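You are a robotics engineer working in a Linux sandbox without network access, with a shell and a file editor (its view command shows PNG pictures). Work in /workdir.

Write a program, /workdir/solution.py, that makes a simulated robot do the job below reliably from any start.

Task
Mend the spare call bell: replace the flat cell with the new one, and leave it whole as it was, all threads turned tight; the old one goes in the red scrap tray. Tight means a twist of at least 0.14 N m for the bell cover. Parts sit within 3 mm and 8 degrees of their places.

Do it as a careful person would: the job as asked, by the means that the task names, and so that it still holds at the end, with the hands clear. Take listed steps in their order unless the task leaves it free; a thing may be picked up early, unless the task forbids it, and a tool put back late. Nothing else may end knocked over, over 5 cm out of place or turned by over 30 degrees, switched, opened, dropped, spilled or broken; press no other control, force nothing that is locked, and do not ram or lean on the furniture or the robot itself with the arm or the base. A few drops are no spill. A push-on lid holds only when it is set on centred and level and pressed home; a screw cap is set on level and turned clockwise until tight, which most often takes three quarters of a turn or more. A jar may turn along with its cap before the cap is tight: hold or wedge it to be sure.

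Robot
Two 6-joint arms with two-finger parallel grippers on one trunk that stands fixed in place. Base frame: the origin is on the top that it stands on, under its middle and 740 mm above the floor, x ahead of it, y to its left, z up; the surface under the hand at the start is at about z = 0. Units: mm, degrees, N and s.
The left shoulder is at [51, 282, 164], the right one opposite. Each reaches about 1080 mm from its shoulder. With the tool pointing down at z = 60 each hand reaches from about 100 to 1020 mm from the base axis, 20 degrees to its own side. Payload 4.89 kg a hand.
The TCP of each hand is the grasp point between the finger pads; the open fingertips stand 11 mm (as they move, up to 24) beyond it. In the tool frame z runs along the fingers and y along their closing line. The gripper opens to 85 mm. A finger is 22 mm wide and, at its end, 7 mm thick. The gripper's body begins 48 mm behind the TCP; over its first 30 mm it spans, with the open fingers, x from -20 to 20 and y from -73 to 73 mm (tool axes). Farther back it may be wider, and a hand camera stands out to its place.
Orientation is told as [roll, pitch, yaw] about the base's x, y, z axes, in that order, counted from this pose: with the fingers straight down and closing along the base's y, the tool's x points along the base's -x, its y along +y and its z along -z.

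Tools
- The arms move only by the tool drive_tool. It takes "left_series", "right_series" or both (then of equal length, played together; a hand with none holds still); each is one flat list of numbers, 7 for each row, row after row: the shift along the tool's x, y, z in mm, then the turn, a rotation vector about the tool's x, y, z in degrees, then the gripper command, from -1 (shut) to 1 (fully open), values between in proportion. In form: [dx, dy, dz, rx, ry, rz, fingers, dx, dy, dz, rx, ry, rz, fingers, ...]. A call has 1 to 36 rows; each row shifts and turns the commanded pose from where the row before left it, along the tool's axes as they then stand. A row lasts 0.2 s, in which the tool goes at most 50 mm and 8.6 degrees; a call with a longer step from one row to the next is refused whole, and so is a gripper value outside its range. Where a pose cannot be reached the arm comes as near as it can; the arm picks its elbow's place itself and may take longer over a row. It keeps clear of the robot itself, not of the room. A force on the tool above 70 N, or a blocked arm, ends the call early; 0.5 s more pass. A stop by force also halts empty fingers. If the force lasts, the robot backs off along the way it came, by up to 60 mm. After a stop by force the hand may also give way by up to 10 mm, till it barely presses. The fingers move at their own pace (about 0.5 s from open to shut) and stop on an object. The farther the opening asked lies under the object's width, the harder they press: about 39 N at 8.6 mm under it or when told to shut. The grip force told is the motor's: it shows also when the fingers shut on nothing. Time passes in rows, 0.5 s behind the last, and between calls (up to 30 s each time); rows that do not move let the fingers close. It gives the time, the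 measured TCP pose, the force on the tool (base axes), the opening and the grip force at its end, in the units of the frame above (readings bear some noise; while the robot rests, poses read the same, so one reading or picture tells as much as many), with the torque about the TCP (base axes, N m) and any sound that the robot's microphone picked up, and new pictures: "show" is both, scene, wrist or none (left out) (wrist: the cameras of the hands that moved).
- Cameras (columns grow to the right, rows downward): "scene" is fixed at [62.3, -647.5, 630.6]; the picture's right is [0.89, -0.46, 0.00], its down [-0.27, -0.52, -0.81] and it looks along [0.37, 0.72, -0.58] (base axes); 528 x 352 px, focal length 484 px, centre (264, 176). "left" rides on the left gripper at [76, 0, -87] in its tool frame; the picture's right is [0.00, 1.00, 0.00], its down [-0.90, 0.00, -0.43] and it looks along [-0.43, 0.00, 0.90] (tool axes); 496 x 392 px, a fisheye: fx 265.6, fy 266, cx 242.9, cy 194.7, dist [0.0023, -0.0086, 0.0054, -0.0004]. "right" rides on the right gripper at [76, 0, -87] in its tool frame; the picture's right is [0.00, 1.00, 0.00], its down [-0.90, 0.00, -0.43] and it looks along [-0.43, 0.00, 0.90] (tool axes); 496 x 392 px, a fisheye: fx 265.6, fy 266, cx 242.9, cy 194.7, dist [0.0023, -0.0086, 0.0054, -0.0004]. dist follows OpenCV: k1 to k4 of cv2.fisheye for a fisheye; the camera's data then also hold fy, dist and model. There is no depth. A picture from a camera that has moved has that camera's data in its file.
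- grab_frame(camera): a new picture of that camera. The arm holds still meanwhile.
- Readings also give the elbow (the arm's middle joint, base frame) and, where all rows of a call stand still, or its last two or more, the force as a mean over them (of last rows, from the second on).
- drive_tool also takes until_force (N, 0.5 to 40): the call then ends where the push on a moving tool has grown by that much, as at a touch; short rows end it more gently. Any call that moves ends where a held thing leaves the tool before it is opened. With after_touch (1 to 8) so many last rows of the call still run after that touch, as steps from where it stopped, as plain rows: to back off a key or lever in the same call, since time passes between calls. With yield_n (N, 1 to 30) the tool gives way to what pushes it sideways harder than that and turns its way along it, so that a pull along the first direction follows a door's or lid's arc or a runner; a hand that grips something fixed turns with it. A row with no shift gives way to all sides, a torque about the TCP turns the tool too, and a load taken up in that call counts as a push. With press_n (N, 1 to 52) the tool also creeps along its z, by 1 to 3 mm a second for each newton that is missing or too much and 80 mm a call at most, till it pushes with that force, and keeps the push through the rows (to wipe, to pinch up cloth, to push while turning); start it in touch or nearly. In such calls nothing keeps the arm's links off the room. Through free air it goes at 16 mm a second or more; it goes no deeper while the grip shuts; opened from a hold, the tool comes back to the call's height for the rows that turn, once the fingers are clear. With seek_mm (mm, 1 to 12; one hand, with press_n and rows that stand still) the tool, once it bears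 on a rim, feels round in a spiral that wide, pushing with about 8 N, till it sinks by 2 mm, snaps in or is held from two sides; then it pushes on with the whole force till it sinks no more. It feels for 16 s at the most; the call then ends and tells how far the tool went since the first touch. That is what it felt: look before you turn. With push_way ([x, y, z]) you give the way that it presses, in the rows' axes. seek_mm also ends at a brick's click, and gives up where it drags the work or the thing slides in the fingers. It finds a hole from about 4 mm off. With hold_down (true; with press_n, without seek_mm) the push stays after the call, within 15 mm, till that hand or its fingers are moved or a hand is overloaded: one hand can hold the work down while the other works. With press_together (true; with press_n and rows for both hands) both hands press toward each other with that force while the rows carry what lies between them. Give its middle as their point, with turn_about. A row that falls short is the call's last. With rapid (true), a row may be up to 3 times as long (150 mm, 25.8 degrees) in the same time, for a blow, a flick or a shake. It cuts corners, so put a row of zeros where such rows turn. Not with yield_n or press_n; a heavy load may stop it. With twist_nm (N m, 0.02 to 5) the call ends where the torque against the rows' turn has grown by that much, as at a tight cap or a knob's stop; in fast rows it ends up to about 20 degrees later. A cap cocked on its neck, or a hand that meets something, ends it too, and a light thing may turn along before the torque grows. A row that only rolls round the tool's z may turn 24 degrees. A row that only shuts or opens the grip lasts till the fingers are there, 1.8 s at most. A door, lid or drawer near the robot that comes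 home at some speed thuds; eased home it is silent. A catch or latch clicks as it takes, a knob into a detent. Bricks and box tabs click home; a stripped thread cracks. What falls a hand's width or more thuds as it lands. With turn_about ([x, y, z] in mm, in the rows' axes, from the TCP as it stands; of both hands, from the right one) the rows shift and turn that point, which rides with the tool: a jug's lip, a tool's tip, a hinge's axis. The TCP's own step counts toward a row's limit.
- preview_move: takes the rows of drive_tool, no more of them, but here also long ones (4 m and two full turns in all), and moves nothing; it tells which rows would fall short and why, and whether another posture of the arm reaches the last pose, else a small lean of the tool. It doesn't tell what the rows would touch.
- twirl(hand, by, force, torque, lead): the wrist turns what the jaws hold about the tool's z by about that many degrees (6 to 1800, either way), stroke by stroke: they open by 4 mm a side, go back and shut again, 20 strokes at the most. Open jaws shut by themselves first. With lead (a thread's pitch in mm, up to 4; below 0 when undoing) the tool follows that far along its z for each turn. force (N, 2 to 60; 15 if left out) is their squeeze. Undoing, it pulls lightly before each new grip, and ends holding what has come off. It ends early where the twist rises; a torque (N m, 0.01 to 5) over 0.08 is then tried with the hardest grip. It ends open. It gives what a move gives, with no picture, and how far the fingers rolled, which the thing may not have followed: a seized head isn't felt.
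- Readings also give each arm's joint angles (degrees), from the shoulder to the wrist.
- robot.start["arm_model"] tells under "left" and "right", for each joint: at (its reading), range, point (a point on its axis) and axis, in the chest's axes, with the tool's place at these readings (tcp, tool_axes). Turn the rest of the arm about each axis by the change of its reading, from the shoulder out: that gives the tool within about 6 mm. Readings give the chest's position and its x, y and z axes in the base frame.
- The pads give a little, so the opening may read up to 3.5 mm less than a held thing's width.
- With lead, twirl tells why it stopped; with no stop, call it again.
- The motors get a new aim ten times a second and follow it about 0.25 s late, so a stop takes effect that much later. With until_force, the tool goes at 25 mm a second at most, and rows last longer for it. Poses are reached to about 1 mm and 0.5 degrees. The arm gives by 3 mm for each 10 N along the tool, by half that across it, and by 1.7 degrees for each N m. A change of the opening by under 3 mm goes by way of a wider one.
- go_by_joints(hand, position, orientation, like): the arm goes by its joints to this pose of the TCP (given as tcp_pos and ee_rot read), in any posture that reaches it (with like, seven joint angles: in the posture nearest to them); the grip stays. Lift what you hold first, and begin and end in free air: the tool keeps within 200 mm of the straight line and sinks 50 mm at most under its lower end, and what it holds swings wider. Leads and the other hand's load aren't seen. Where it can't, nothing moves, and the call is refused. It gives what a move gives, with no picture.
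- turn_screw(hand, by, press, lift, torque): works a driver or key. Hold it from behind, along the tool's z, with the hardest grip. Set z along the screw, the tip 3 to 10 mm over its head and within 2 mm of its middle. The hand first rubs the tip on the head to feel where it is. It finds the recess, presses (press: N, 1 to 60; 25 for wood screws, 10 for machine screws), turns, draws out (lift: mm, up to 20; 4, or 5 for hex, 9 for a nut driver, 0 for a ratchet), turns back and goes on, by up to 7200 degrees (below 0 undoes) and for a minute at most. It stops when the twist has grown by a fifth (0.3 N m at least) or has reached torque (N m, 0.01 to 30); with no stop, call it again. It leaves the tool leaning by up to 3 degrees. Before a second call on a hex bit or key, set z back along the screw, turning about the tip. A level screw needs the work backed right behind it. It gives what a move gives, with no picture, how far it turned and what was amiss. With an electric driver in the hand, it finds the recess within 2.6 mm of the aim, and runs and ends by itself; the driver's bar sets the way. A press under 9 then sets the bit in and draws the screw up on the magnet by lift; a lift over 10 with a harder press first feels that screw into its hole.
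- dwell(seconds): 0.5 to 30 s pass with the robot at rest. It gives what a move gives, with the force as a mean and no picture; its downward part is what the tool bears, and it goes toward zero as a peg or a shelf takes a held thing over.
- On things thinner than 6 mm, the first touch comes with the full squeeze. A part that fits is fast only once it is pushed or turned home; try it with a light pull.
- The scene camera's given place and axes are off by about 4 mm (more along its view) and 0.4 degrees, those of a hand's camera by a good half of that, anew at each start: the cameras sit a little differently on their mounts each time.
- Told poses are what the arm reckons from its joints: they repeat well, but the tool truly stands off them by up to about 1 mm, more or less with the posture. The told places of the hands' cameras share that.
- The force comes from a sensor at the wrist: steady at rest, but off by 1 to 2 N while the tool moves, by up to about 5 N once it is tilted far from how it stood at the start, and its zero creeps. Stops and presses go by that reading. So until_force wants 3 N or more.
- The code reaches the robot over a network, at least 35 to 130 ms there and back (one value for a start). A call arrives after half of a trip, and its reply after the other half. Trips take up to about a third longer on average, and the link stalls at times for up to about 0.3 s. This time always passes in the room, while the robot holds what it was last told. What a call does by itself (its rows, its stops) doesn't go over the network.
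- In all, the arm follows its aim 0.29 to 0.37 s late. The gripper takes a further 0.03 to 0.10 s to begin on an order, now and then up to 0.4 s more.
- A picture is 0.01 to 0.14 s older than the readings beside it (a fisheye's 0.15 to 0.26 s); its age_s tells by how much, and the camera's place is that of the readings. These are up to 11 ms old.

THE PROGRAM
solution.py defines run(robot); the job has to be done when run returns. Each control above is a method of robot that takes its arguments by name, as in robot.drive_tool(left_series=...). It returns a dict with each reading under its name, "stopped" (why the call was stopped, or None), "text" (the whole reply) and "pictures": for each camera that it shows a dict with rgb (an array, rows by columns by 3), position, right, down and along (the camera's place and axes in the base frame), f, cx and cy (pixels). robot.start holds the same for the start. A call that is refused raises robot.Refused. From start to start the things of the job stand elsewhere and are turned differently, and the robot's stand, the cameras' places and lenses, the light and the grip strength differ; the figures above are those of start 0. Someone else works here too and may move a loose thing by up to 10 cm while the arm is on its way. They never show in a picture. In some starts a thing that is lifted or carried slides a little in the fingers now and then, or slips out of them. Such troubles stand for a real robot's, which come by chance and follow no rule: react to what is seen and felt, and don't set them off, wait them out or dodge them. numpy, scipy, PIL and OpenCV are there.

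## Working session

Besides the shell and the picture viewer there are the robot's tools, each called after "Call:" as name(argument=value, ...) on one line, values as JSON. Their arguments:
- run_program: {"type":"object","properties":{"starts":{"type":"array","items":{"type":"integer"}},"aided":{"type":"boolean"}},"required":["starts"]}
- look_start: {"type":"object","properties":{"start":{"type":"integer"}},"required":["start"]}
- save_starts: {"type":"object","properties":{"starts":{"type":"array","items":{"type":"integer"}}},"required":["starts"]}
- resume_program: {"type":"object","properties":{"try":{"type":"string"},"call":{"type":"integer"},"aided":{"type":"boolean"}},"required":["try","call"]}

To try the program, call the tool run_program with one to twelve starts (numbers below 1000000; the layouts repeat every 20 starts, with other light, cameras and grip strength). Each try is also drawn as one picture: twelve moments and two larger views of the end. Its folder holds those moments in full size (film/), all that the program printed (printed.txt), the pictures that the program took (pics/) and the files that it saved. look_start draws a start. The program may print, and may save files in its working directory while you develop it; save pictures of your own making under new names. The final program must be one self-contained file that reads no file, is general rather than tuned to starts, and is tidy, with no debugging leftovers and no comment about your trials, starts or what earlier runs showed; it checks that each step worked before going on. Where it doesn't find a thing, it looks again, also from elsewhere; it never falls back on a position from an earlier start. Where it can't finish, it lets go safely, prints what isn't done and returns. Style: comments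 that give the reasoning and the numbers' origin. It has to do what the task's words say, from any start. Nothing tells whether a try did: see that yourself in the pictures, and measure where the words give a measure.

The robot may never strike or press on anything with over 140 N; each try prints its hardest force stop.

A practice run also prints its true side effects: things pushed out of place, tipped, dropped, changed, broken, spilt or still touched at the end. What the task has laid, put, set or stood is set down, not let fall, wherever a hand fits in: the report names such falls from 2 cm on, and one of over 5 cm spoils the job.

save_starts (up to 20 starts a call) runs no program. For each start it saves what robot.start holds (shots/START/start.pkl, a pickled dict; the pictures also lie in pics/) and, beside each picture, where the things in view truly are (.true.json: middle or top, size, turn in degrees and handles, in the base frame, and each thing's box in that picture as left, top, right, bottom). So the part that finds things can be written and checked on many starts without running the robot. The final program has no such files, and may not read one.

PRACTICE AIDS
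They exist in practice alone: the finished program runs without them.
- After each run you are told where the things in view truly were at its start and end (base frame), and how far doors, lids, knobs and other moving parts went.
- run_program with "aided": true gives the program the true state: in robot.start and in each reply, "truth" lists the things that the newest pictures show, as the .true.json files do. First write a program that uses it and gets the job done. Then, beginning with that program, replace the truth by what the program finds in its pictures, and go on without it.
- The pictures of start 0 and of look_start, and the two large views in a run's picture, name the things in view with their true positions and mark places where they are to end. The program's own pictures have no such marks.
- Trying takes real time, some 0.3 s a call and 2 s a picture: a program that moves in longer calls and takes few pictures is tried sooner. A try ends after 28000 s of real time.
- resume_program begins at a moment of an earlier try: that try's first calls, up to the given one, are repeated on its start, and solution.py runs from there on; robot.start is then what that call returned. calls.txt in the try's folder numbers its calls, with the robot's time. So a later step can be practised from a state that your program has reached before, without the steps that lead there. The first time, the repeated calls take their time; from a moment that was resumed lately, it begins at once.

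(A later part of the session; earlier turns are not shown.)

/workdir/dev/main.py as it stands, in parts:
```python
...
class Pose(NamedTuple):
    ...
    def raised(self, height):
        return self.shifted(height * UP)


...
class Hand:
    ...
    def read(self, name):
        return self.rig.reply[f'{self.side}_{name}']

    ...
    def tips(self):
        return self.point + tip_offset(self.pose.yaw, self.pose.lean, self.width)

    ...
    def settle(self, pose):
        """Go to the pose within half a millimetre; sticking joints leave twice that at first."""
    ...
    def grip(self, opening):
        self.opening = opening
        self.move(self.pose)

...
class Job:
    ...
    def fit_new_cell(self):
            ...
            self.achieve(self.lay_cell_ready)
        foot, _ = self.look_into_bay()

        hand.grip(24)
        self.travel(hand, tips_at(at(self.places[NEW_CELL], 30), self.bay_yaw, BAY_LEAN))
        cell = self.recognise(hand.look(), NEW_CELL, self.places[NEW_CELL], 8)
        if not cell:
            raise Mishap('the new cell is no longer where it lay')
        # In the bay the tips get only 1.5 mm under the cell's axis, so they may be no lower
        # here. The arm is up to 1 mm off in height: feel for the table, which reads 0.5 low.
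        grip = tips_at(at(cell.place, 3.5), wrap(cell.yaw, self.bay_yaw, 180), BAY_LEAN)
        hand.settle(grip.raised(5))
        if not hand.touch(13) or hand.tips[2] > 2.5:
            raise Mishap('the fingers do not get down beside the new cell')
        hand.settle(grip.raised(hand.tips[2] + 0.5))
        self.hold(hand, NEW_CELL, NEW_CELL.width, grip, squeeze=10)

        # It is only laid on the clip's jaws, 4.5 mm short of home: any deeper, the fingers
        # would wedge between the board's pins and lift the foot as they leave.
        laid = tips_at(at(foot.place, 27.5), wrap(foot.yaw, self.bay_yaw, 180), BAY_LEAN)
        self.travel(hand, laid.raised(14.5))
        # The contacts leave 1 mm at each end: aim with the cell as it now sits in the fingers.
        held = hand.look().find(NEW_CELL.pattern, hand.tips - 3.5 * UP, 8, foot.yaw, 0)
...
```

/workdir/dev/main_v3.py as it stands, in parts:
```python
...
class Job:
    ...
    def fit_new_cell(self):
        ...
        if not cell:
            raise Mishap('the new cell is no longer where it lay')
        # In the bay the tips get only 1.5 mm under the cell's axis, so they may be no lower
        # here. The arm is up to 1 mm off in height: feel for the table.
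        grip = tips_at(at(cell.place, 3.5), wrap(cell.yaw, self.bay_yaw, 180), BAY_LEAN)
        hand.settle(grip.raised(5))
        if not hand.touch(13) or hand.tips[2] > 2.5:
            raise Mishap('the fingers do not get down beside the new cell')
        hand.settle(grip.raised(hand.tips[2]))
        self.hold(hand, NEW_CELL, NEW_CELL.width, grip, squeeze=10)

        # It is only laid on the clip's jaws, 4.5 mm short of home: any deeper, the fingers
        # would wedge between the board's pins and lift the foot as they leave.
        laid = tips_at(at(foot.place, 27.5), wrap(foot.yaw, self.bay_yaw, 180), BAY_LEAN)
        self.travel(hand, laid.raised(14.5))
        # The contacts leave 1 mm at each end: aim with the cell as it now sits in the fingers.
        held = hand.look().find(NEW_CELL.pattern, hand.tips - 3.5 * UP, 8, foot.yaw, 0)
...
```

Call:
run_program(starts=[75,76,77,78,79,80], aided=true)

```text
start 75: the program ran to its end; ended at 1051 s after 791 calls; force stops 0; side effects: none; picture: runs/035_start75/film.png
truly, at the start (base frame, mm): bell key middle [355.0, 50.0, 49.0], turned -90.0 degrees; new cell middle [331.0, 155.0, 5.0], turned 95.0 degrees; bell cover middle [355.0, 50.0, 34.0], turned -90.0 degrees; red scrap tray top [335.0, 250.0, 4.0], turned -90.0 degrees; bell leaflet middle [551.0, 80.0, 133.0], turned -80.0 degrees; scrap tray middle [335.0, 250.0, 15.0], turned -90.0 degrees; bell foot middle [355.0, 50.0, 24.0], turned -90.0 degrees; cell rest middle [335.0, -110.0, 5.0], turned -90.0 degrees
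truly, at the end (base frame, mm): bell key middle [355.0, 50.0, 49.0], turned -106.0 degrees; new cell middle [355.0, 50.0, 25.0], turned -89.0 degrees; bell cover middle [355.0, 50.0, 34.0], turned -58.0 degrees; flat cell middle [335.0, 251.0, 9.0], turned -90.0 degrees; red scrap tray top [335.0, 250.0, 4.0], turned -90.0 degrees; scrap tray middle [335.0, 250.0, 15.0], turned -90.0 degrees
inject {'cover': 0, 'key': 0, 'switch board': 1, 'old cell': 0}
mishap 118 the cover slipped from the fingers
mishap 153 the key slipped from the fingers
mishap 190 the fingers missed the key
mishap 211 the fingers missed the key
mishap 235 the fingers missed the key
mishap 264 the fingers missed the key
mishap 285 the fingers missed the key
mishap 306 the fingers missed the key
mishap 327 the fingers missed the key
mishap 427 the old cell slipped from the fingers
mishap 467 the old cell slipped from the fingers
mishap 527 the new cell slipped from the fingers
mishap 557 the fingers missed the new cell
mishap 661 the switch board slipped from the fingers
The bell has its new cell and is closed tight; the old cell is in the tray.

start 76: the program ran to its end; ended at 753 s after 535 calls; force stops 0; side effects: none; picture: runs/035_start76/film.png
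truly, at the start (base frame, mm): bell key middle [255.0, -50.0, 49.0], turned -90.0 degrees; new cell middle [315.0, 74.0, 5.0], turned -20.0 degrees; bell cover middle [255.0, -50.0, 34.0], turned -90.0 degrees; red scrap tray top [235.0, 150.0, 4.0], turned -90.0 degrees; bell leaflet middle [462.0, 30.0, 133.0], turned -92.0 degrees; bell foot middle [255.0, -50.0, 24.0], turned -90.0 degrees; cell rest middle [235.0, -210.0, 5.0], turned -90.0 degrees; scrap tray middle [235.0, 150.0, 15.0], turned -90.0 degrees
truly, at the end (base frame, mm): switch board middle [256.0, -51.0, 39.0], turned -90.0 degrees; bell key middle [198.0, 46.0, 7.0], turned 86.0 degrees; new cell middle [160.0, -52.0, 5.0], turned -90.0 degrees; bell cover middle [155.0, -123.0, 14.0], turned -91.0 degrees; red scrap tray top [235.0, 150.0, 4.0], turned -90.0 degrees
inject {'cover': 1, 'key': 0, 'switch board': 0, 'old cell': 0}
mishap 171 the key slipped from the fingers
mishap 213 the key is not to be found
mishap 253 the key is not to be found
mishap 293 the key is not to be found
mishap 333 the key is not to be found
mishap 373 the key is not to be found
mishap 413 the key is not to be found
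mishap 453 the key is not to be found
mishap 493 the key is not to be found
mishap 533 the key is not to be found
Could not take the key off: the key is not to be found.
Not done: take the key off; take the switch board off; put the old cell in the tray; fit the new cell; put the switch board back; put the key back; screw the cover tight.

start 77: the program ran to its end; ended at 759 s after 593 calls; force stops 0; side effects: none; picture: runs/035_start77/film.png
truly, at the start (base frame, mm): bell key middle [255.0, 50.0, 49.0], turned -90.0 degrees; new cell middle [110.0, -118.0, 8.0], turned 108.0 degrees; bell cover middle [255.0, 50.0, 34.0], turned -90.0 degrees; red scrap tray top [235.0, 250.0, 4.0], turned -90.0 degrees; bell leaflet middle [467.0, 131.0, 133.0], turned -105.0 degrees; bell foot middle [255.0, 50.0, 24.0], turned -90.0 degrees
truly, at the end (base frame, mm): switch board middle [256.0, 51.0, 39.0], turned -89.0 degrees; bell key middle [256.0, 51.0, 49.0], turned -90.0 degrees; new cell middle [156.0, 40.0, 5.0], turned -89.0 degrees; bell cover middle [206.0, -58.0, 14.0], turned -87.0 degrees; red scrap tray top [235.0, 250.0, 4.0], turned -90.0 degrees; bell leaflet middle [467.0, 131.0, 133.0], turned -105.0 degrees; scrap tray middle [235.0, 250.0, 15.0], turned -90.0 degrees
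inject {'cover': 0, 'key': 0, 'switch board': 1, 'new cell': 1}
mishap 121 the cover slipped from the fingers
mishap 175 the cover is not to be found
mishap 227 the cover is not to be found
mishap 279 the cover is not to be found
mishap 331 the cover is not to be found
mishap 383 the cover is not to be found
mishap 435 the cover is not to be found
mishap 487 the cover is not to be found
mishap 539 the cover is not to be found
mishap 591 the cover is not to be found
Could not take the cover off: the cover is not to be found.
Not done: take the cover off; take the key off; take the switch board off; put the old cell in the tray; fit the new cell; put the switch board back; put the key back; screw the cover tight.

start 78: the program ran to its end; ended at 1197 s after 833 calls; force stops 0; side effects: none; picture: runs/035_start78/film.png
truly, at the start (base frame, mm): bell key middle [205.0, 0.0, 49.0], turned -90.0 degrees; new cell middle [49.0, -142.0, 5.0], turned -138.0 degrees; bell cover middle [205.0, 0.0, 34.0], turned -90.0 degrees; red scrap tray top [185.0, 200.0, 4.0], turned -90.0 degrees; bell leaflet middle [403.0, 120.0, 133.0], turned -95.0 degrees; scrap tray middle [185.0, 200.0, 15.0], turned -90.0 degrees; cell rest middle [185.0, -160.0, 5.0], turned -90.0 degrees
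truly, at the end (base frame, mm): bell key middle [205.0, 0.0, 49.0], turned -20.0 degrees; bell cover middle [205.0, 0.0, 34.0], turned -77.0 degrees; flat cell middle [184.0, 207.0, 9.0], turned 90.0 degrees; red scrap tray top [185.0, 200.0, 4.0], turned -90.0 degrees; bell leaflet middle [403.0, 120.0, 133.0], turned -95.0 degrees
inject {'cover': 1, 'key': 0, 'new cell': 0, 'old cell': 0}
mishap 57 the new cell slipped from the fingers
mishap 201 the key slipped from the fingers
mishap 288 the fingers missed the key
mishap 342 the fingers missed the key
mishap 382 the fingers missed the key
mishap 478 the old cell slipped from the fingers
mishap 522 the old cell slipped from the fingers
mishap 556 the fingers missed the old cell
mishap 573 the fingers missed the old cell
mishap 760 the cover slipped from the fingers
The bell has its new cell and is closed tight; the old cell is in the tray.

start 79: the program ran to its end; ended at 737 s after 525 calls; force stops 0; side effects: none; picture: runs/035_start79/film.png
truly, at the start (base frame, mm): bell key middle [255.0, -50.0, 49.0], turned -90.0 degrees; new cell middle [83.0, -116.0, 5.0], turned -68.0 degrees; bell cover middle [255.0, -50.0, 34.0], turned -90.0 degrees; red scrap tray top [235.0, 150.0, 4.0], turned -90.0 degrees; bell leaflet middle [496.0, 64.0, 133.0], turned -79.0 degrees; scrap tray middle [235.0, 150.0, 15.0], turned -90.0 degrees; bell foot middle [255.0, -50.0, 24.0], turned -90.0 degrees
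truly, at the end (base frame, mm): switch board middle [256.0, -49.0, 39.0], turned -90.0 degrees; bell key middle [256.0, -48.0, 49.0], turned -91.0 degrees; new cell middle [164.0, -34.0, 5.0], turned -90.0 degrees; bell cover middle [232.0, -69.0, 48.0], turned -45.0 degrees; red scrap tray top [235.0, 150.0, 4.0], turned -90.0 degrees
inject {'cover': 0, 'key': 0, 'switch board': 1, 'new cell': 0}
mishap 69 the new cell slipped from the fingers
mishap 161 the cover slipped from the fingers
mishap 203 the cover is not to be found
mishap 243 the cover is not to be found
mishap 283 the cover is not to be found
mishap 323 the cover is not to be found
mishap 363 the cover is not to be found
mishap 403 the cover is not to be found
mishap 443 the cover is not to be found
mishap 483 the cover is not to be found
mishap 523 the cover is not to be found
Could not take the cover off: the cover is not to be found.
Not done: take the cover off; take the key off; take the switch board off; put the old cell in the tray; fit the new cell; put the switch board back; put the key back; screw the cover tight.

start 80: the program ran to its end; ended at 786 s after 523 calls; force stops 0; side effects: none; picture: runs/035_start80/film.png
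truly, at the start (base frame, mm): bell key middle [255.0, 0.0, 49.0], turned -90.0 degrees; new cell middle [297.0, -100.0, 5.0], turned -45.0 degrees; bell cover middle [255.0, 0.0, 34.0], turned -90.0 degrees; red scrap tray top [235.0, 200.0, 4.0], turned -90.0 degrees; bell leaflet middle [502.0, -70.0, 133.0], turned -71.0 degrees; cell rest middle [235.0, -160.0, 5.0], turned -90.0 degrees; bell foot middle [255.0, 0.0, 24.0], turned -90.0 degrees; scrap tray middle [235.0, 200.0, 15.0], turned -90.0 degrees
truly, at the end (base frame, mm): switch board middle [255.0, 0.0, 39.0], turned -88.0 degrees; bell key middle [260.0, -52.0, 21.0], turned -70.0 degrees; new cell middle [217.0, 97.0, 5.0], turned -90.0 degrees; bell cover middle [145.0, -61.0, 14.0], turned -31.0 degrees; red scrap tray top [235.0, 200.0, 4.0], turned -90.0 degrees
inject {'cover': 0, 'key': 1, 'new cell': 0, 'old cell': 0}
mishap 62 the new cell slipped from the fingers
mishap 153 the cover slipped from the fingers
mishap 269 the key is not to be found
mishap 297 the key is not to be found
mishap 325 the key is not to be found
mishap 353 the key is not to be found
mishap 381 the key is not to be found
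mishap 409 the key is not to be found
mishap 437 the key is not to be found
mishap 465 the key is not to be found
mishap 493 the key is not to be found
mishap 521 the key is not to be found
Could not take the key off: the key is not to be found.
Not done: take the key off; take the switch board off; put the old cell in the tray; fit the new cell; put the switch board back; put the key back; screw the cover tight.
```

```bash
cd /workdir; for s in 75 76 77 78 79 80; do echo "--- $s"; grep -E "DROP|MISHAP|    T " runs/035_start$s/log.txt | uniq | grep -A3 -E "DROP|slipped" | grep -v '^--' | cut -c1-80 | uniq | head -40; done
```

```text
--- 75
  DROP cover [294.8, -9.0, 90.5]
  MISHAP the cover slipped from the fingers
    T bell cover [264.0, -36.0, 14.0] -60.0 0
  DROP key [340.0, 58.4, 80.5]
  MISHAP the key slipped from the fingers
    T bell key [292.0, 63.0, 14.0] -90.0 26
  MISHAP the fingers missed the key
    T bell key [272.0, 122.0, 7.0] -107.0 0
  MISHAP the old cell slipped from the fingers
    T flat cell [356.0, 49.0, 25.0] -89.0 8
  DROP old cell [345.6, 141.2, 70.0]
  MISHAP the old cell slipped from the fingers
    T flat cell [345.0, 150.0, 5.0] -90.0 15
    T flat cell [335.0, 251.0, 9.0] -90.0 11
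  MISHAP the new cell slipped from the fingers
    T new cell [254.0, 60.0, 5.0] -79.0 54
  MISHAP the fingers missed the new cell
    T new cell [257.0, 42.0, 5.0] -61.0 80
  DROP switch board [300.4, 82.1, 70.1]
  MISHAP the switch board slipped from the fingers
    T switch board [286.0, 81.0, 7.0] -90.0 0
    T switch board [263.0, 26.0, 7.0] -90.0 0
    T switch board [355.0, 49.0, 39.0] -90.0 0
--- 76
  DROP key [192.3, 5.9, 80.9]
  MISHAP the key slipped from the fingers
    T bell key [198.0, 46.0, 7.0] 86.0 180
  MISHAP the key is not to be found
--- 77
  DROP cover [247.0, 6.3, 90.1]
  MISHAP the cover slipped from the fingers
    T bell cover [206.0, -58.0, 14.0] -87.0 180
  MISHAP the cover is not to be found
--- 78
  DROP new cell [175.0, -142.6, 88.7]
  MISHAP the new cell slipped from the fingers
    T new cell [282.0, -74.0, 5.0] 101.0 19
    T new cell [155.0, 96.0, 5.0] -90.0 29
    T bell cover [205.0, -1.0, 54.0] 0.0 0
  DROP key [203.3, 26.2, 80.4]
  MISHAP the key slipped from the fingers
    T bell key [212.0, 25.0, 35.0] -49.0 41
  MISHAP the fingers missed the key
    T bell key [212.0, 29.0, 33.0] -54.0 33
  MISHAP the old cell slipped from the fingers
    T flat cell [204.0, -1.0, 25.0] -89.0 11
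  DROP old cell [201.2, 128.7, 70.0]
  MISHAP the old cell slipped from the fingers
    T new cell [151.0, 96.0, 5.0] -91.0 16
    T flat cell [159.0, 72.0, 5.0] -100.0 89
  MISHAP the fingers missed the old cell
  DROP cover [175.2, -65.5, 90.2]
  MISHAP the cover slipped from the fingers
    T bell cover [162.0, -59.0, 23.0] -78.0 21
    T bell cover [96.0, -108.0, 14.0] -78.0 0
    T bell key [205.0, 0.0, 49.0] -20.0 0
--- 79
  DROP new cell [200.2, -110.7, 89.7]
  MISHAP the new cell slipped from the fingers
    T new cell [191.0, -86.0, 5.0] -71.0 5
    T new cell [164.0, -34.0, 5.0] -90.0 10
    T bell cover [255.0, -49.0, 54.0] 0.0 0
  DROP cover [228.6, -76.4, 89.8]
  MISHAP the cover slipped from the fingers
    T bell key [256.0, -48.0, 49.0] -91.0 1
    T bell cover [232.0, -69.0, 48.0] -45.0 48
  MISHAP the cover is not to be found
--- 80
  DROP new cell [273.0, -104.7, 89.5]
  MISHAP the new cell slipped from the fingers
    T new cell [267.0, -98.0, 5.0] -46.0 24
    T new cell [217.0, 97.0, 5.0] -90.0 3
    T bell cover [255.0, 0.0, 54.0] 0.0 0
  DROP cover [230.0, -30.4, 89.1]
  MISHAP the cover slipped from the fingers
    T bell key [253.0, -27.0, 34.0] -66.0 38
    T bell cover [220.0, -56.0, 24.0] -31.0 22
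    T bell key [260.0, -52.0, 21.0] -70.0 54
```

```bash
cd /workdir; for r in runs/029* runs/03[0-25]*; do echo ${r#runs/} $(grep -E "touch . (cover|key|switch|new|old)|slipped" $r/log.txt | sed -E 's/.*touch . (.)[a-z ]* tips .*tcp (.*)/\1\2/; s/.*MISHAP the (.).*/SLIP\1/'); done; grep -B6 -A2 "new cell slipped" runs/035_start75/log.txt | cut -c1-170
```

```text
029_start42 n26.0 c23.3 k29.2 s28.4 o32.4 n56.9 n52.5 s60.9 k69.8 c47.3
029_start43 n25.8 c22.7 k28.9 s28.5 o32.3 s63.9 s27.8 s60.2 k70.7 c47.4
029_start44 n26.2 c22.8 k29.0 s28.7 o38.7 n52.3 s64.4 s28.2 s60.7 k70.5 c47.4
029_start45 n26.7 c22.4 k29.5 s28.5 o39.8 s60.1 k70.6 c47.3
029_start46 n25.9 c22.6 k28.8 s28.0 o33.3 n52.6 SLIPs s60.3 k70.2 c45.9
029_start48 n26.4 c23.3 k28.8 s28.7 SLIPo o32.7 n52.9 SLIPs s67.1 s31.4 s63.5 s31.4 s66.5 s30.9 s67.1 s31.3 s60.7 k71.3 c47.5
029_start49 n25.9 c22.7 k28.8 s28.5 SLIPo o40.7 o51.7 o34.5 n52.7 s60.4 k71.0 c46.9
029_start54
030_start50 n26.3 c23.6 k29.0 s28.8 o32.9 n52.2 s60.2 k70.6 c47.2
030_start53 n26.6 c23.9 k29.9 s28.3 o32.4 n52.1 s64.3 s64.6 s65.0 s61.1 k70.3 c47.5
030_start54 n28.4
030_start55 n27.0 c22.9 k28.6 s28.8 o31.7 n51.5 s60.6 k70.0 c22.9 c47.0
030_start56 n26.2 c22.3 k29.3 s29.0 o39.1 n52.9 s60.7 k70.3 c23.4 c47.3
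030_start59 n25.7 c23.1 k29.4 s28.9 o41.3 n52.8 s60.5 k70.5 c47.1
031_start60 n25.9 c23.3 k29.1 s28.0 o32.4 n53.0 s61.0 k70.0 c47.3
031_start73 n26.0 c22.2 k29.7 s28.6 o33.0 n51.6 s64.3 s60.3 k70.7 c47.7
031_start74 n29.8 c23.2 k29.4 s28.5 o35.8 n52.0 s61.0 k70.2 c47.6
031_start94 n27.9 c22.4 k29.0 s28.3 o33.0 n51.8 s28.7 s59.9 k70.1 c47.0
032_start61 n25.9 c23.0 k29.1 s28.3 o38.6 n51.8 s60.1 k70.6 c46.7
032_start62 n26.2 c23.3 k29.3 s28.7 o32.4 n25.7 n51.6 s60.1 k71.2 c46.6
032_start63 n25.9 c23.1 k29.1 s28.7 o31.5 n52.3 s61.0 k70.2 c47.1
032_start64 n26.1 c23.0 k29.1 s28.5 o37.9 n51.9 s28.4 s60.4 k70.6 c48.5
032_start65 n25.7 c23.1 k29.2 s28.7 o39.9 n51.7 SLIPs s29.4 s60.0 k70.5 c46.4
032_start66 n25.7 c23.1 k28.9 s28.3 o32.0 n51.9 s60.3 k70.8 c47.0
032_start67 n26.7 c22.7 k28.9 s28.5 o32.6 n51.6 s60.2 k70.4 c47.5
032_start68 n26.6 c23.1 k28.7 s30.8 SLIPo o33.1 n52.4 s64.8 s64.8 s61.0 k70.4 c47.6
032_start69 n26.4 c23.2 k29.6 s28.5 o40.4 n51.9 s61.2 k70.7 c47.8
032_start70 n26.2 c23.1 k28.6 s28.3 o32.3 n50.5 n55.9 n53.3
032_start71 n26.2 c23.3 k29.3 s28.8 o32.0 n56.6 n51.7 s59.9 k28.2 k70.6 c47.2
032_start72 n26.1 c22.7 k29.0 s28.7 o33.3 n51.2 s64.3 s64.2 s64.3 s60.4 k70.4 c47.6
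035_start75 n26.5 SLIPc SLIPk k28.7 s29.0 SLIPo SLIPo o29.7 SLIPn n27.3 n56.7 n52.6 SLIPs s28.9 s64.5 s64.5 s60.3 k70.3 c47.0
035_start76 n26.3 c23.2 SLIPk
035_start77 n26.1 SLIPc
035_start78 SLIPn n26.3 c22.6 SLIPk k28.1 s28.1 SLIPo SLIPo o37.6 n56.1 n52.7 s60.7 k70.8 SLIPc c22.8 c47.5
035_start79 SLIPn n27.3 SLIPc
035_start80 SLIPn n26.4 SLIPc c21.6
522 672.6 drive r [256.2, 32.7, 24.9] [-0.3, 44.9, -90.2] F [-1.6, -0.4, 2.7] w 24.1 0.1 ["stopped in row 7 (right hand): the force on the tool changed by as much as was 
  touch r None tips [256.2, 41.9, 0.1] tcp 24.9
523 673.7 drive r [257.1, 32.3, 28.9] [0.5, 45.1, -90.1] F [-1.9, -0.3, 2.0] w 24.1 0.0 []
524 674.7 drive r [256.2, 32.8, 28.8] [0.6, 45.1, -90.1] F [-1.9, -0.8, 2.2] w 24.1 0.1 []
525 675.8 drive r [256.2, 32.9, 29.8] [0.6, 45.1, -90.1] F [-1.8, -0.8, 2.2] w 9.9 35.4 []
527 677.3 drive r [256.2, 33.0, 68.5] [0.6, 45.1, -90.1] F [-1.4, 0.0, 1.1] w 0.0 27.6 ['stopped in row 4 (right hand): the held thing left the tool; the commanded pose i
  MISHAP the new cell slipped from the fingers
528 678.9 drive r [256.3, 33.0, 68.3] [0.0, 45.3, -90.0] F [-1.0, -0.3, 1.8] w 9.9 0.1 []
529 680.0 drive r [256.2, 32.7, 93.3] [0.0, 45.3, -90.0] F [-1.1, -0.5, 1.6] w 9.9 0.1 []
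```

```bash
cd /workdir; python - <<'EOF'
p='dev/main.py'; s=open(p).read()
def rep(a,b):
    global s
    assert s.count(a)==1,(s.count(a),a); s=s.replace(a,b)
rep('''        # In the bay the tips get only 1.5 mm under the cell's axis, so they may be no lower
        # here. The arm is up to 1 mm off in height: feel for the table, which reads 0.5 low.
''','''        # In the bay the tips get only some 2 mm under the cell's axis, so they may be no lower
        # here. The arm is up to 1 mm off in height: feel for the table.
''')
rep('hand.settle(grip.raised(hand.tips[2] + 0.5))','hand.settle(grip.raised(hand.tips[2]))')
open(p,'w').write(s)
EOF
cat dev/main.py dev/hook.py > solution.py
```

```text
(no output)
```

Call:
run_program(starts=[81,82,83,84,85,86,87,88,89,90,91,92], aided=true)

```text
start 81: the program ran to its end; ended at 598 s after 380 calls; force stops 0; side effects: none; picture: runs/036_start81/film.png
truly, at the start (base frame, mm): bell key middle [255.0, -100.0, 49.0], turned -90.0 degrees; new cell middle [389.0, -158.0, 5.0], turned 157.0 degrees; bell cover middle [255.0, -100.0, 34.0], turned -90.0 degrees; red scrap tray top [235.0, 100.0, 4.0], turned -90.0 degrees; bell leaflet middle [556.0, -164.0, 133.0], turned -91.0 degrees; cell rest middle [235.0, -260.0, 5.0], turned -90.0 degrees
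truly, at the end (base frame, mm): bell key middle [254.0, -100.0, 49.0], turned -88.0 degrees; bell cover middle [255.0, -100.0, 34.0], turned -88.0 degrees; flat cell middle [235.0, 95.0, 9.0], turned -90.0 degrees; red scrap tray top [236.0, 98.0, 4.0], turned -90.0 degrees; cell rest middle [235.0, -260.0, 5.0], turned -90.0 degrees; bell leaflet middle [556.0, -164.0, 133.0], turned -91.0 degrees
The bell has its new cell and is closed tight; the old cell is in the tray.

start 82: the program ran to its end; ended at 660 s after 444 calls; force stops 0; side effects: none; picture: runs/036_start82/film.png
truly, at the start (base frame, mm): bell key middle [355.0, 0.0, 49.0], turned -90.0 degrees; new cell middle [264.0, -110.0, 5.0], turned 40.0 degrees; bell cover middle [355.0, 0.0, 34.0], turned -90.0 degrees; red scrap tray top [335.0, 200.0, 4.0], turned -90.0 degrees; bell leaflet middle [545.0, 8.0, 133.0], turned -99.0 degrees; scrap tray middle [335.0, 200.0, 15.0], turned -90.0 degrees; cell rest middle [335.0, -160.0, 5.0], turned -90.0 degrees; bell foot middle [355.0, 0.0, 24.0], turned -90.0 degrees
truly, at the end (base frame, mm): bell key middle [354.0, 0.0, 49.0], turned -88.0 degrees; new cell middle [355.0, -1.0, 25.0], turned -90.0 degrees; bell cover middle [355.0, 0.0, 34.0], turned -91.0 degrees; flat cell middle [334.0, 211.0, 9.0], turned -92.0 degrees; red scrap tray top [335.0, 200.0, 4.0], turned -90.0 degrees; scrap tray middle [335.0, 200.0, 15.0], turned -90.0 degrees
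mishap 358 the fingers missed the cover
The bell has its new cell and is closed tight; the old cell is in the tray.

start 83: the program ran to its end; ended at 718 s after 504 calls; force stops 0; side effects: none; picture: runs/036_start83/film.png
truly, at the start (base frame, mm): bell key middle [355.0, -100.0, 49.0], turned -90.0 degrees; new cell middle [272.0, -27.0, 5.0], turned 52.0 degrees; bell cover middle [355.0, -100.0, 34.0], turned -90.0 degrees; red scrap tray top [335.0, 100.0, 4.0], turned -90.0 degrees; bell leaflet middle [613.0, -153.0, 133.0], turned -74.0 degrees; scrap tray middle [335.0, 100.0, 15.0], turned -90.0 degrees; cell rest middle [335.0, -260.0, 5.0], turned -90.0 degrees; bell foot middle [355.0, -100.0, 24.0], turned -90.0 degrees
truly, at the end (base frame, mm): bell key middle [355.0, -100.0, 49.0], turned -89.0 degrees; bell cover middle [355.0, -100.0, 34.0], turned -91.0 degrees; flat cell middle [336.0, 90.0, 9.0], turned -94.0 degrees; red scrap tray top [335.0, 100.0, 4.0], turned -90.0 degrees; cell rest middle [335.0, -260.0, 5.0], turned -90.0 degrees
mishap 328 the switch board does not go down on its seat
mishap 367 the switch board slipped from the fingers
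The bell has its new cell and is closed tight; the old cell is in the tray.

start 84: the program ran to its end; ended at 665 s after 433 calls; force stops 0; side effects: none; picture: runs/036_start84/film.png
truly, at the start (base frame, mm): bell key middle [305.0, -50.0, 49.0], turned -90.0 degrees; new cell middle [194.0, -61.0, 5.0], turned 63.0 degrees; bell cover middle [305.0, -50.0, 34.0], turned -90.0 degrees; red scrap tray top [285.0, 150.0, 4.0], turned -90.0 degrees; bell leaflet middle [561.0, -22.0, 133.0], turned -77.0 degrees; scrap tray middle [285.0, 150.0, 15.0], turned -90.0 degrees; bell foot middle [305.0, -50.0, 24.0], turned -90.0 degrees
truly, at the end (base frame, mm): bell key middle [305.0, -50.0, 49.0], turned -72.0 degrees; bell cover middle [305.0, -50.0, 34.0], turned -89.0 degrees; flat cell middle [288.0, 146.0, 9.0], turned -90.0 degrees; red scrap tray top [286.0, 148.0, 4.0], turned -90.0 degrees
mishap 316 the fingers missed the key
The bell has its new cell and is closed tight; the old cell is in the tray.

start 85: the program ran to its end; ended at 610 s after 385 calls; force stops 0; side effects: none; picture: runs/036_start85/film.png
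truly, at the start (base frame, mm): bell key middle [255.0, -50.0, 49.0], turned -90.0 degrees; bell cover middle [255.0, -50.0, 34.0], turned -90.0 degrees; red scrap tray top [235.0, 150.0, 4.0], turned -90.0 degrees; bell leaflet middle [454.0, 84.0, 133.0], turned -84.0 degrees
truly, at the end (base frame, mm): bell key middle [255.0, -50.0, 49.0], turned -87.0 degrees; bell cover middle [255.0, -50.0, 34.0], turned -80.0 degrees; flat cell middle [235.0, 148.0, 9.0], turned -93.0 degrees; red scrap tray top [235.0, 149.0, 4.0], turned -90.0 degrees
The bell has its new cell and is closed tight; the old cell is in the tray.

start 86: the program ran to its end; ended at 605 s after 384 calls; force stops 0; side effects: none; picture: runs/036_start86/film.png
truly, at the start (base frame, mm): bell key middle [355.0, 0.0, 49.0], turned -90.0 degrees; new cell middle [280.0, -102.0, 5.0], turned -94.0 degrees; bell cover middle [355.0, 0.0, 34.0], turned -90.0 degrees; red scrap tray top [335.0, 200.0, 4.0], turned -90.0 degrees; bell leaflet middle [575.0, -49.0, 133.0], turned -78.0 degrees; cell rest middle [335.0, -160.0, 5.0], turned -90.0 degrees; bell foot middle [355.0, 0.0, 24.0], turned -90.0 degrees; scrap tray middle [335.0, 200.0, 15.0], turned -90.0 degrees
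truly, at the end (base frame, mm): bell key middle [354.0, 0.0, 49.0], turned -87.0 degrees; bell cover middle [355.0, 0.0, 34.0], turned -90.0 degrees; flat cell middle [333.0, 209.0, 9.0], turned -92.0 degrees; red scrap tray top [335.0, 200.0, 4.0], turned -90.0 degrees; scrap tray middle [335.0, 200.0, 15.0], turned -90.0 degrees
The bell has its new cell and is closed tight; the old cell is in the tray.

start 87: the program ran to its end; ended at 682 s after 454 calls; force stops 0; side effects: none; picture: runs/036_start87/film.png
truly, at the start (base frame, mm): bell key middle [355.0, 50.0, 49.0], turned -90.0 degrees; new cell middle [269.0, -172.0, 5.0], turned -158.0 degrees; bell cover middle [355.0, 50.0, 34.0], turned -90.0 degrees; red scrap tray top [335.0, 250.0, 4.0], turned -90.0 degrees; bell leaflet middle [535.0, 106.0, 133.0], turned -101.0 degrees; cell rest middle [335.0, -110.0, 5.0], turned -90.0 degrees; scrap tray middle [335.0, 250.0, 15.0], turned -90.0 degrees; bell foot middle [355.0, 50.0, 24.0], turned -90.0 degrees
truly, at the end (base frame, mm): bell key middle [354.0, 50.0, 49.0], turned -88.0 degrees; bell cover middle [355.0, 50.0, 34.0], turned -97.0 degrees; flat cell middle [336.0, 261.0, 9.0], turned -94.0 degrees; red scrap tray top [335.0, 250.0, 4.0], turned -90.0 degrees; scrap tray middle [335.0, 250.0, 15.0], turned -90.0 degrees
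mishap 305 the switch board slipped from the fingers
mishap 345 the switch board slipped from the fingers
The bell has its new cell and is closed tight; the old cell is in the tray.

start 88: the program ran to its end; ended at 606 s after 368 calls; force stops 0; side effects: none; picture: runs/036_start88/film.png
truly, at the start (base frame, mm): bell key middle [355.0, 100.0, 49.0], turned -90.0 degrees; new cell middle [266.0, 162.0, 5.0], turned -102.0 degrees; bell cover middle [355.0, 100.0, 34.0], turned -90.0 degrees; red scrap tray top [335.0, 300.0, 4.0], turned -90.0 degrees; bell leaflet middle [551.0, 61.0, 133.0], turned -106.0 degrees; bell foot middle [355.0, 100.0, 24.0], turned -90.0 degrees; cell rest middle [335.0, -60.0, 5.0], turned -90.0 degrees; scrap tray middle [335.0, 300.0, 15.0], turned -90.0 degrees
truly, at the end (base frame, mm): bell key middle [355.0, 99.0, 49.0], turned -92.0 degrees; new cell middle [355.0, 99.0, 25.0], turned -90.0 degrees; bell cover middle [355.0, 100.0, 34.0], turned -89.0 degrees; flat cell middle [336.0, 309.0, 9.0], turned -92.0 degrees; red scrap tray top [335.0, 300.0, 4.0], turned -90.0 degrees; scrap tray middle [335.0, 300.0, 15.0], turned -90.0 degrees
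The bell has its new cell and is closed tight; the old cell is in the tray.

start 89: the program ran to its end; ended at 612 s after 384 calls; force stops 0; side effects: none; picture: runs/036_start89/film.png
truly, at the start (base frame, mm): bell key middle [255.0, -50.0, 49.0], turned -90.0 degrees; new cell middle [418.0, -202.0, 5.0], turned -92.0 degrees; bell cover middle [255.0, -50.0, 34.0], turned -90.0 degrees; red scrap tray top [235.0, 150.0, 4.0], turned -90.0 degrees; bell leaflet middle [481.0, 65.0, 133.0], turned -83.0 degrees; scrap tray middle [235.0, 150.0, 15.0], turned -90.0 degrees; bell foot middle [255.0, -50.0, 24.0], turned -90.0 degrees; cell rest middle [235.0, -210.0, 5.0], turned -90.0 degrees
truly, at the end (base frame, mm): bell key middle [255.0, -51.0, 49.0], turned -88.0 degrees; bell cover middle [255.0, -50.0, 34.0], turned -91.0 degrees; flat cell middle [233.0, 145.0, 9.0], turned -88.0 degrees; red scrap tray top [236.0, 149.0, 4.0], turned -90.0 degrees
The bell has its new cell and is closed tight; the old cell is in the tray.

start 90: the program ran to its end; ended at 588 s after 364 calls; force stops 0; side effects: none; picture: runs/036_start90/film.png
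truly, at the start (base frame, mm): bell key middle [355.0, 50.0, 49.0], turned -90.0 degrees; new cell middle [210.0, 45.0, 5.0], turned -108.0 degrees; bell cover middle [355.0, 50.0, 34.0], turned -90.0 degrees; red scrap tray top [335.0, 250.0, 4.0], turned -90.0 degrees; bell leaflet middle [599.0, 15.0, 133.0], turned -79.0 degrees; bell foot middle [355.0, 50.0, 24.0], turned -90.0 degrees; cell rest middle [335.0, -110.0, 5.0], turned -90.0 degrees; scrap tray middle [335.0, 250.0, 15.0], turned -90.0 degrees
truly, at the end (base frame, mm): bell key middle [355.0, 50.0, 49.0], turned -84.0 degrees; new cell middle [355.0, 49.0, 25.0], turned -89.0 degrees; bell cover middle [355.0, 50.0, 34.0], turned -92.0 degrees; flat cell middle [337.0, 258.0, 9.0], turned -93.0 degrees; red scrap tray top [335.0, 250.0, 4.0], turned -90.0 degrees; scrap tray middle [335.0, 250.0, 15.0], turned -90.0 degrees
The bell has its new cell and is closed tight; the old cell is in the tray.

start 91: the program ran to its end; ended at 598 s after 379 calls; force stops 0; side effects: none; picture: runs/036_start91/film.png
truly, at the start (base frame, mm): bell key middle [355.0, 50.0, 49.0], turned -90.0 degrees; new cell middle [444.0, -174.0, 5.0], turned -100.0 degrees; bell cover middle [355.0, 50.0, 34.0], turned -90.0 degrees; red scrap tray top [335.0, 250.0, 4.0], turned -90.0 degrees; bell leaflet middle [552.0, 174.0, 133.0], turned -102.0 degrees; cell rest middle [335.0, -110.0, 5.0], turned -90.0 degrees; bell foot middle [355.0, 50.0, 24.0], turned -90.0 degrees; scrap tray middle [335.0, 250.0, 15.0], turned -90.0 degrees
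truly, at the end (base frame, mm): bell key middle [355.0, 50.0, 49.0], turned -86.0 degrees; new cell middle [355.0, 49.0, 25.0], turned -89.0 degrees; bell cover middle [355.0, 50.0, 34.0], turned -89.0 degrees; flat cell middle [331.0, 260.0, 9.0], turned -93.0 degrees; red scrap tray top [335.0, 250.0, 4.0], turned -90.0 degrees; scrap tray middle [335.0, 250.0, 15.0], turned -90.0 degrees; bell leaflet middle [552.0, 174.0, 133.0], turned -102.0 degrees
The bell has its new cell and is closed tight; the old cell is in the tray.

start 92: the program ran to its end; ended at 622 s after 380 calls; force stops 0; side effects: none; picture: runs/036_start92/film.png
truly, at the start (base frame, mm): bell key middle [305.0, -50.0, 49.0], turned -90.0 degrees; new cell middle [316.0, -109.0, 9.0], turned -172.0 degrees; bell cover middle [305.0, -50.0, 34.0], turned -90.0 degrees; red scrap tray top [285.0, 150.0, 4.0], turned -90.0 degrees; bell leaflet middle [551.0, -88.0, 133.0], turned -83.0 degrees; scrap tray middle [285.0, 150.0, 15.0], turned -90.0 degrees
truly, at the end (base frame, mm): bell key middle [305.0, -50.0, 49.0], turned -88.0 degrees; bell cover middle [305.0, -50.0, 34.0], turned -88.0 degrees; flat cell middle [285.0, 143.0, 9.0], turned -91.0 degrees; red scrap tray top [286.0, 149.0, 4.0], turned -90.0 degrees
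The bell has its new cell and is closed tight; the old cell is in the tray.
```

```bash
cd /workdir; cat runs/03[126]*/log.txt | grep -oE "heard: [a-z, ]*" | sort | uniq -c; for s in 83 87; do echo "--- $s"; sed -n '/== put the switch/,/== put the key/p' runs/036_start$s/log.txt | grep -E "^  " | grep -vE "no (left|right)" | cut -c1-110; done; for s in 82 84; do echo "--- $s"; grep -B5 -A22 MISHAP runs/036_start$s/log.txt | grep -E "^  " | cut -c1-110; done; grep -h twirl runs/036*/log.txt | sed -E 's/.* w //' | cut -c1-220 | head -12
```

```text
     28 heard: pop
     27 heard: snap
--- 83
  == put the switch board back
  see switch board 0.86 [262.9, -152.8, 0.0] -89.33
  see foot 0.88 [356.2, -99.9, 0.0] 269.56
  see switch board 0.86 [262.8, -152.6, 0.0] -89.33
  grip left switch board 16.24 [262.8, -152.6, 28.5] 0.67 0.0 12
  touch l switch board tips [356.1, -100.2, 38.6] tcp 63.1
  touch l switch board tips [356.6, -100.1, 39.9] tcp 64.4
  touch l switch board tips [355.1, -99.6, 38.7] tcp 63.2
  touch l switch board tips [356.2, -99.3, 38.8] tcp 63.3
  touch l switch board tips [356.1, -100.7, 41.7] tcp 66.2
  MISHAP the switch board does not go down on its seat
  touch l switch board tips [263.5, -153.0, 6.5] tcp 31.0
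  == put the switch board back
    T switch board [264.0, -153.0, 7.0] -90.0 0
  see switch board 0.86 [264.0, -152.9, 0.0] -89.33
  see foot 0.89 [356.2, -100.3, 0.0] 270.0
  see switch board 0.86 [264.1, -152.8, 0.0] -89.33
  grip left switch board 14.21 [264.1, -152.8, 28.5] 0.67 0.0 12
  touch l switch board tips [355.7, -100.2, 39.1] tcp 63.6
  touch l switch board tips [357.5, -100.3, 43.4] tcp 67.9
  MISHAP the switch board slipped from the fingers
  == put the switch board back
    T switch board [356.0, -100.0, 39.0] -90.0 0
  see switch board 0.77 [356.5, -99.7, 32.0] -88.89
  see switch board 0.76 [356.7, -100.0, 32.0] -88.89
  grip left switch board 19.29 [356.7, -100.0, 60.5] 1.11 0.0 12
  chose [319.5, 0.1, 28.5] 1.11 0.0 crowd 2
  touch l switch board tips [319.8, 0.4, 4.3] tcp 28.8
    T switch board [319.0, 0.0, 7.0] -90.0 0
  see switch board 0.86 [319.7, 0.8, 0.0] -89.33
  see foot 0.89 [356.0, -100.3, 0.0] 270.0
  see switch board 0.85 [319.5, 0.6, 0.0] -89.33
  grip left switch board 18.21 [319.5, 0.6, 28.5] 0.67 0.0 12
  touch l switch board tips [355.7, -100.1, 36.0] tcp 60.5
  == put the switch board back
    T switch board [355.0, -100.0, 39.0] -90.0 0
  see switch board 0.77 [355.7, -99.7, 32.0] -90.22
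  see foot 0.87 [356.2, -100.5, 0.0] 270.0
  == put the key back
--- 87
  == put the switch board back
  see switch board 0.86 [354.7, -48.7, 0.0] 91.11
  see foot 0.88 [354.2, 50.4, 0.0] 270.0
  see switch board 0.86 [354.7, -48.4, 0.0] -88.44
  grip right switch board 20.2 [354.7, -48.4, 28.5] 1.56 0.0 12
  MISHAP the switch board slipped from the fingers
  == put the switch board back
    T switch board [346.0, -20.0, 12.0] -176.0 13
  see switch board NONE (0.465145081281662, array([343.05497335, -10.40747645,  32.        ]))
  see switch board 0.54 [347.7, -18.9, 0.0] 3.56
  see switch board 0.55 [347.4, -18.6, 0.0] 4.0
  grip right switch board 24.46 [347.4, -18.6, 28.5] 4.0 0.0 12
  chose [218.8, 75.0, 28.5] 4.0 0.0 crowd 0
  touch r None tips [347.5, -19.0, 11.4] tcp 35.5
  MISHAP the switch board slipped from the fingers
    T switch board [216.0, 75.0, 7.0] -177.0 0
  see switch board 0.83 [215.6, 76.1, 0.0] 4.0
  see foot 0.86 [354.0, 50.4, 0.0] 270.0
  see switch board 0.84 [215.4, 75.9, 0.0] 4.0
  grip right switch board 18.64 [215.4, 75.9, 28.5] -86.0 0.0 12
  touch r switch board tips [353.8, 50.6, 36.1] tcp 60.6
  == put the switch board back
    T switch board [354.0, 51.0, 39.0] -90.0 0
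  see switch board 0.76 [354.0, 51.6, 32.0] -89.78
  see foot 0.86 [354.4, 50.4, 0.0] 270.0
  == put the key back
--- 82
  MISHAP the fingers missed the cover
  == screw the cover tight
    T bell cover [215.0, 8.0, 14.0] -91.0 0
  see cover NONE (0.2134925276041031, array([230.1692486 , -20.51262086,   0.        ]))
  see cover 0.81 [214.1, 9.4, 0.0] 0.0
--- 84
  MISHAP the fingers missed the key
  == put the key back
    T bell key [154.0, 17.0, 7.0] -72.0 0
  see key NONE (0.09109590202569962, array([271.85757193,  13.12514412,   0.        ]))
  see key 0.8 [153.9, 18.5, 0.0] 0.0
70.4 0.0 ['fingers rolled: 700.0', 'strokes: 6', 'stopped: the twist at the wrist rose to the torque asked for']
70.4 0.1 ['fingers rolled: 729.0', 'strokes: 7', 'stopped: the twist at the wrist rose to the torque asked for']
70.3 0.1 ['fingers rolled: 690.0', 'strokes: 6', 'stopped: the twist at the wrist rose to the torque asked for']
70.8 0.0 ['fingers rolled: 690.0', 'strokes: 6', 'stopped: the twist at the wrist rose to the torque asked for']
69.5 0.0 ['fingers rolled: 690.0', 'strokes: 6', 'stopped: the twist at the wrist rose to the torque asked for']
70.5 0.1 ['fingers rolled: 725.0', 'strokes: 7', 'stopped: the twist at the wrist rose to the torque asked for']
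69.6 0.1 ['fingers rolled: 726.0', 'strokes: 7', 'stopped: the twist at the wrist rose to the torque asked for']
70.8 0.1 ['fingers rolled: 716.0', 'strokes: 7', 'stopped: the twist at the wrist rose to the torque asked for']
70.4 0.0 ['fingers rolled: 688.0', 'strokes: 6', 'stopped: the twist at the wrist rose to the torque asked for']
70.7 0.0 ['fingers rolled: 726.0', 'strokes: 7', 'stopped: the twist at the wrist rose to the torque asked for']
71.0 0.1 ['fingers rolled: 728.0', 'strokes: 7', 'stopped: the twist at the wrist rose to the torque asked for']
70.4 0.1 ['fingers rolled: 686.0', 'strokes: 6', 'stopped: the twist at the wrist rose to the torque asked for']
```

```bash
cd /workdir; for s in 75 78; do echo "--- $s"; grep -B7 "MISHAP the fingers missed" runs/035_start$s/log.txt | grep -E "grip|touch|MISHAP|see|^[0-9]" | awk '/MISHAP/{print prev; print; next} /grip|touch/{print} {prev=$0}' | sed -E 's/F \[[^]]*\]//' | cut -c1-100; done; grep -h "NONE" runs/035_start{76,77,79,80}/log.txt | sed -E 's/array\(//; s/([0-9]\.[0-9][0-9])[0-9]*/\1/g' | sort -t'(' -k2 -r | awk '!s[$2 substr($4,1,5)]++' | head -20
```

```text
--- 75
  grip right key 4.21 [290.4, 62.5, 28.7] 0.0 0.0 29
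190 274.1 drive r [290.6, 62.9, 28.3] [0.0, 0.0, 0.3]  w 34.7 35.1 []
  MISHAP the fingers missed the key
  grip right key 3.21 [290.6, 62.6, 28.7] 0.0 0.0 29
211 294.6 drive r [290.7, 62.8, 29.1] [-0.1, 0.1, -0.2]  w 34.7 35.1 []
  MISHAP the fingers missed the key
235 317.8 drive r [290.5, 62.3, 28.4] [-0.1, 0.1, -0.2]  w 34.7 34.9 []
  MISHAP the fingers missed the key
264 345.3 drive r [290.8, 61.6, 29.0] [0.1, 0.0, 0.3]  w 34.7 35.0 []
  MISHAP the fingers missed the key
  grip right key 3.21 [289.9, 61.3, 28.7] 0.0 0.0 29
285 365.6 drive r [289.6, 61.0, 28.8] [0.1, 0.1, 0.1]  w 34.7 34.6 []
  MISHAP the fingers missed the key
  grip right key 3.21 [289.8, 60.9, 28.7] 0.0 0.0 29
306 386.4 drive r [290.0, 60.8, 28.4] [-0.1, -0.3, 0.1]  w 34.7 35.1 []
  MISHAP the fingers missed the key
  grip right key 3.21 [289.8, 60.6, 28.7] 0.0 0.0 29
327 406.5 drive r [290.1, 60.5, 28.3] [-0.2, -0.3, -0.3]  w 22.8 0.0 []
  MISHAP the fingers missed the key
557 712.6 drive r [256.2, 50.2, 34.1] [-0.2, 45.3, -79.6]  w 0.0 25.2 []
  MISHAP the fingers missed the new cell
--- 78
  touch r None tips [213.0, 28.5, 46.1] tcp 68.2
288 436.1 drive r [211.9, 27.7, 69.3] [0.0, 0.3, 0.1]  w 22.9 0.1 []
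  MISHAP the fingers missed the key
  touch r None tips [213.0, 32.0, 41.0] tcp 63.1
342 505.2 drive r [213.0, 31.8, 64.6] [-0.1, -0.1, -0.1]  w 22.9 0.1 []
  MISHAP the fingers missed the key
382 562.1 drive r [234.6, 66.7, 28.4] [0.1, 0.4, 90.2]  w 34.8 26.2 []
  MISHAP the fingers missed the key
  grip right old cell 4.14 [160.4, 71.7, 26.5] 70.22 0 10
  touch r None tips [160.4, 71.4, 9.7] tcp 34.0
556 814.9 drive r [160.4, 71.4, 35.4] [0.0, 0.0, 70.1]  w 3.9 0.1 []
  MISHAP the fingers missed the old cell
  grip right old cell 4.18 [163.7, 71.1, 26.5] 78.67 0 10
  touch r None tips [163.7, 71.7, 9.4] tcp 33.7
573 836.8 drive r [163.7, 71.7, 35.0] [-0.1, 0.1, 78.3]  w 3.9 0.1 []
  MISHAP the fingers missed the old cell
  see cover NONE (0.55, [220.29, -60.16 ,   0.        ]))
  see cover NONE (0.53, [220.11, -59.97 ,   0.        ]))
  see cover NONE (0.52, [218.56, -57.02 ,  20.    ]))
  see cover NONE (0.49, [208.43, -61.71,   0.        ]))
  see cover NONE (0.48, [208.62, -61.71,   0.        ]))
  see cover NONE (0.47, [208.43, -61.89,   0.        ]))
  see cover NONE (0.42, [204.12, -58.33,   0.        ]))
  see cover NONE (0.41, [224.68, -71.31,  20.        ]))
  see cover NONE (0.40, [226.37, -72.24,  20.        ]))
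  see cover NONE (0.39, [226.37, -72.24,  20.        ]))
  see cover NONE (0.38, [207.68, -55.52,   0.        ]))
  see cover NONE (0.34, [222.17, -76.72,  20.        ]))
  see cover NONE (0.33, [221.98, -76.90,  20.        ]))
  see cover NONE (0.26, [216.92, -80.84,  20.        ]))
  see cover NONE (0.25, [269.55,  32.41,  20.        ]))
  see cover NONE (0.24, [269.18,  32.03,  20.        ]))
  see cover NONE (0.23, [269.93,  32.41,  20.        ]))
  see cover NONE (0.22, [269.93,  32.22,  20.        ]))
  see cover NONE (0.21, [268.03,  37.86,  12.        ]))
  see cover NONE (0.20, [268.78,  31.67,  12.        ]))
```

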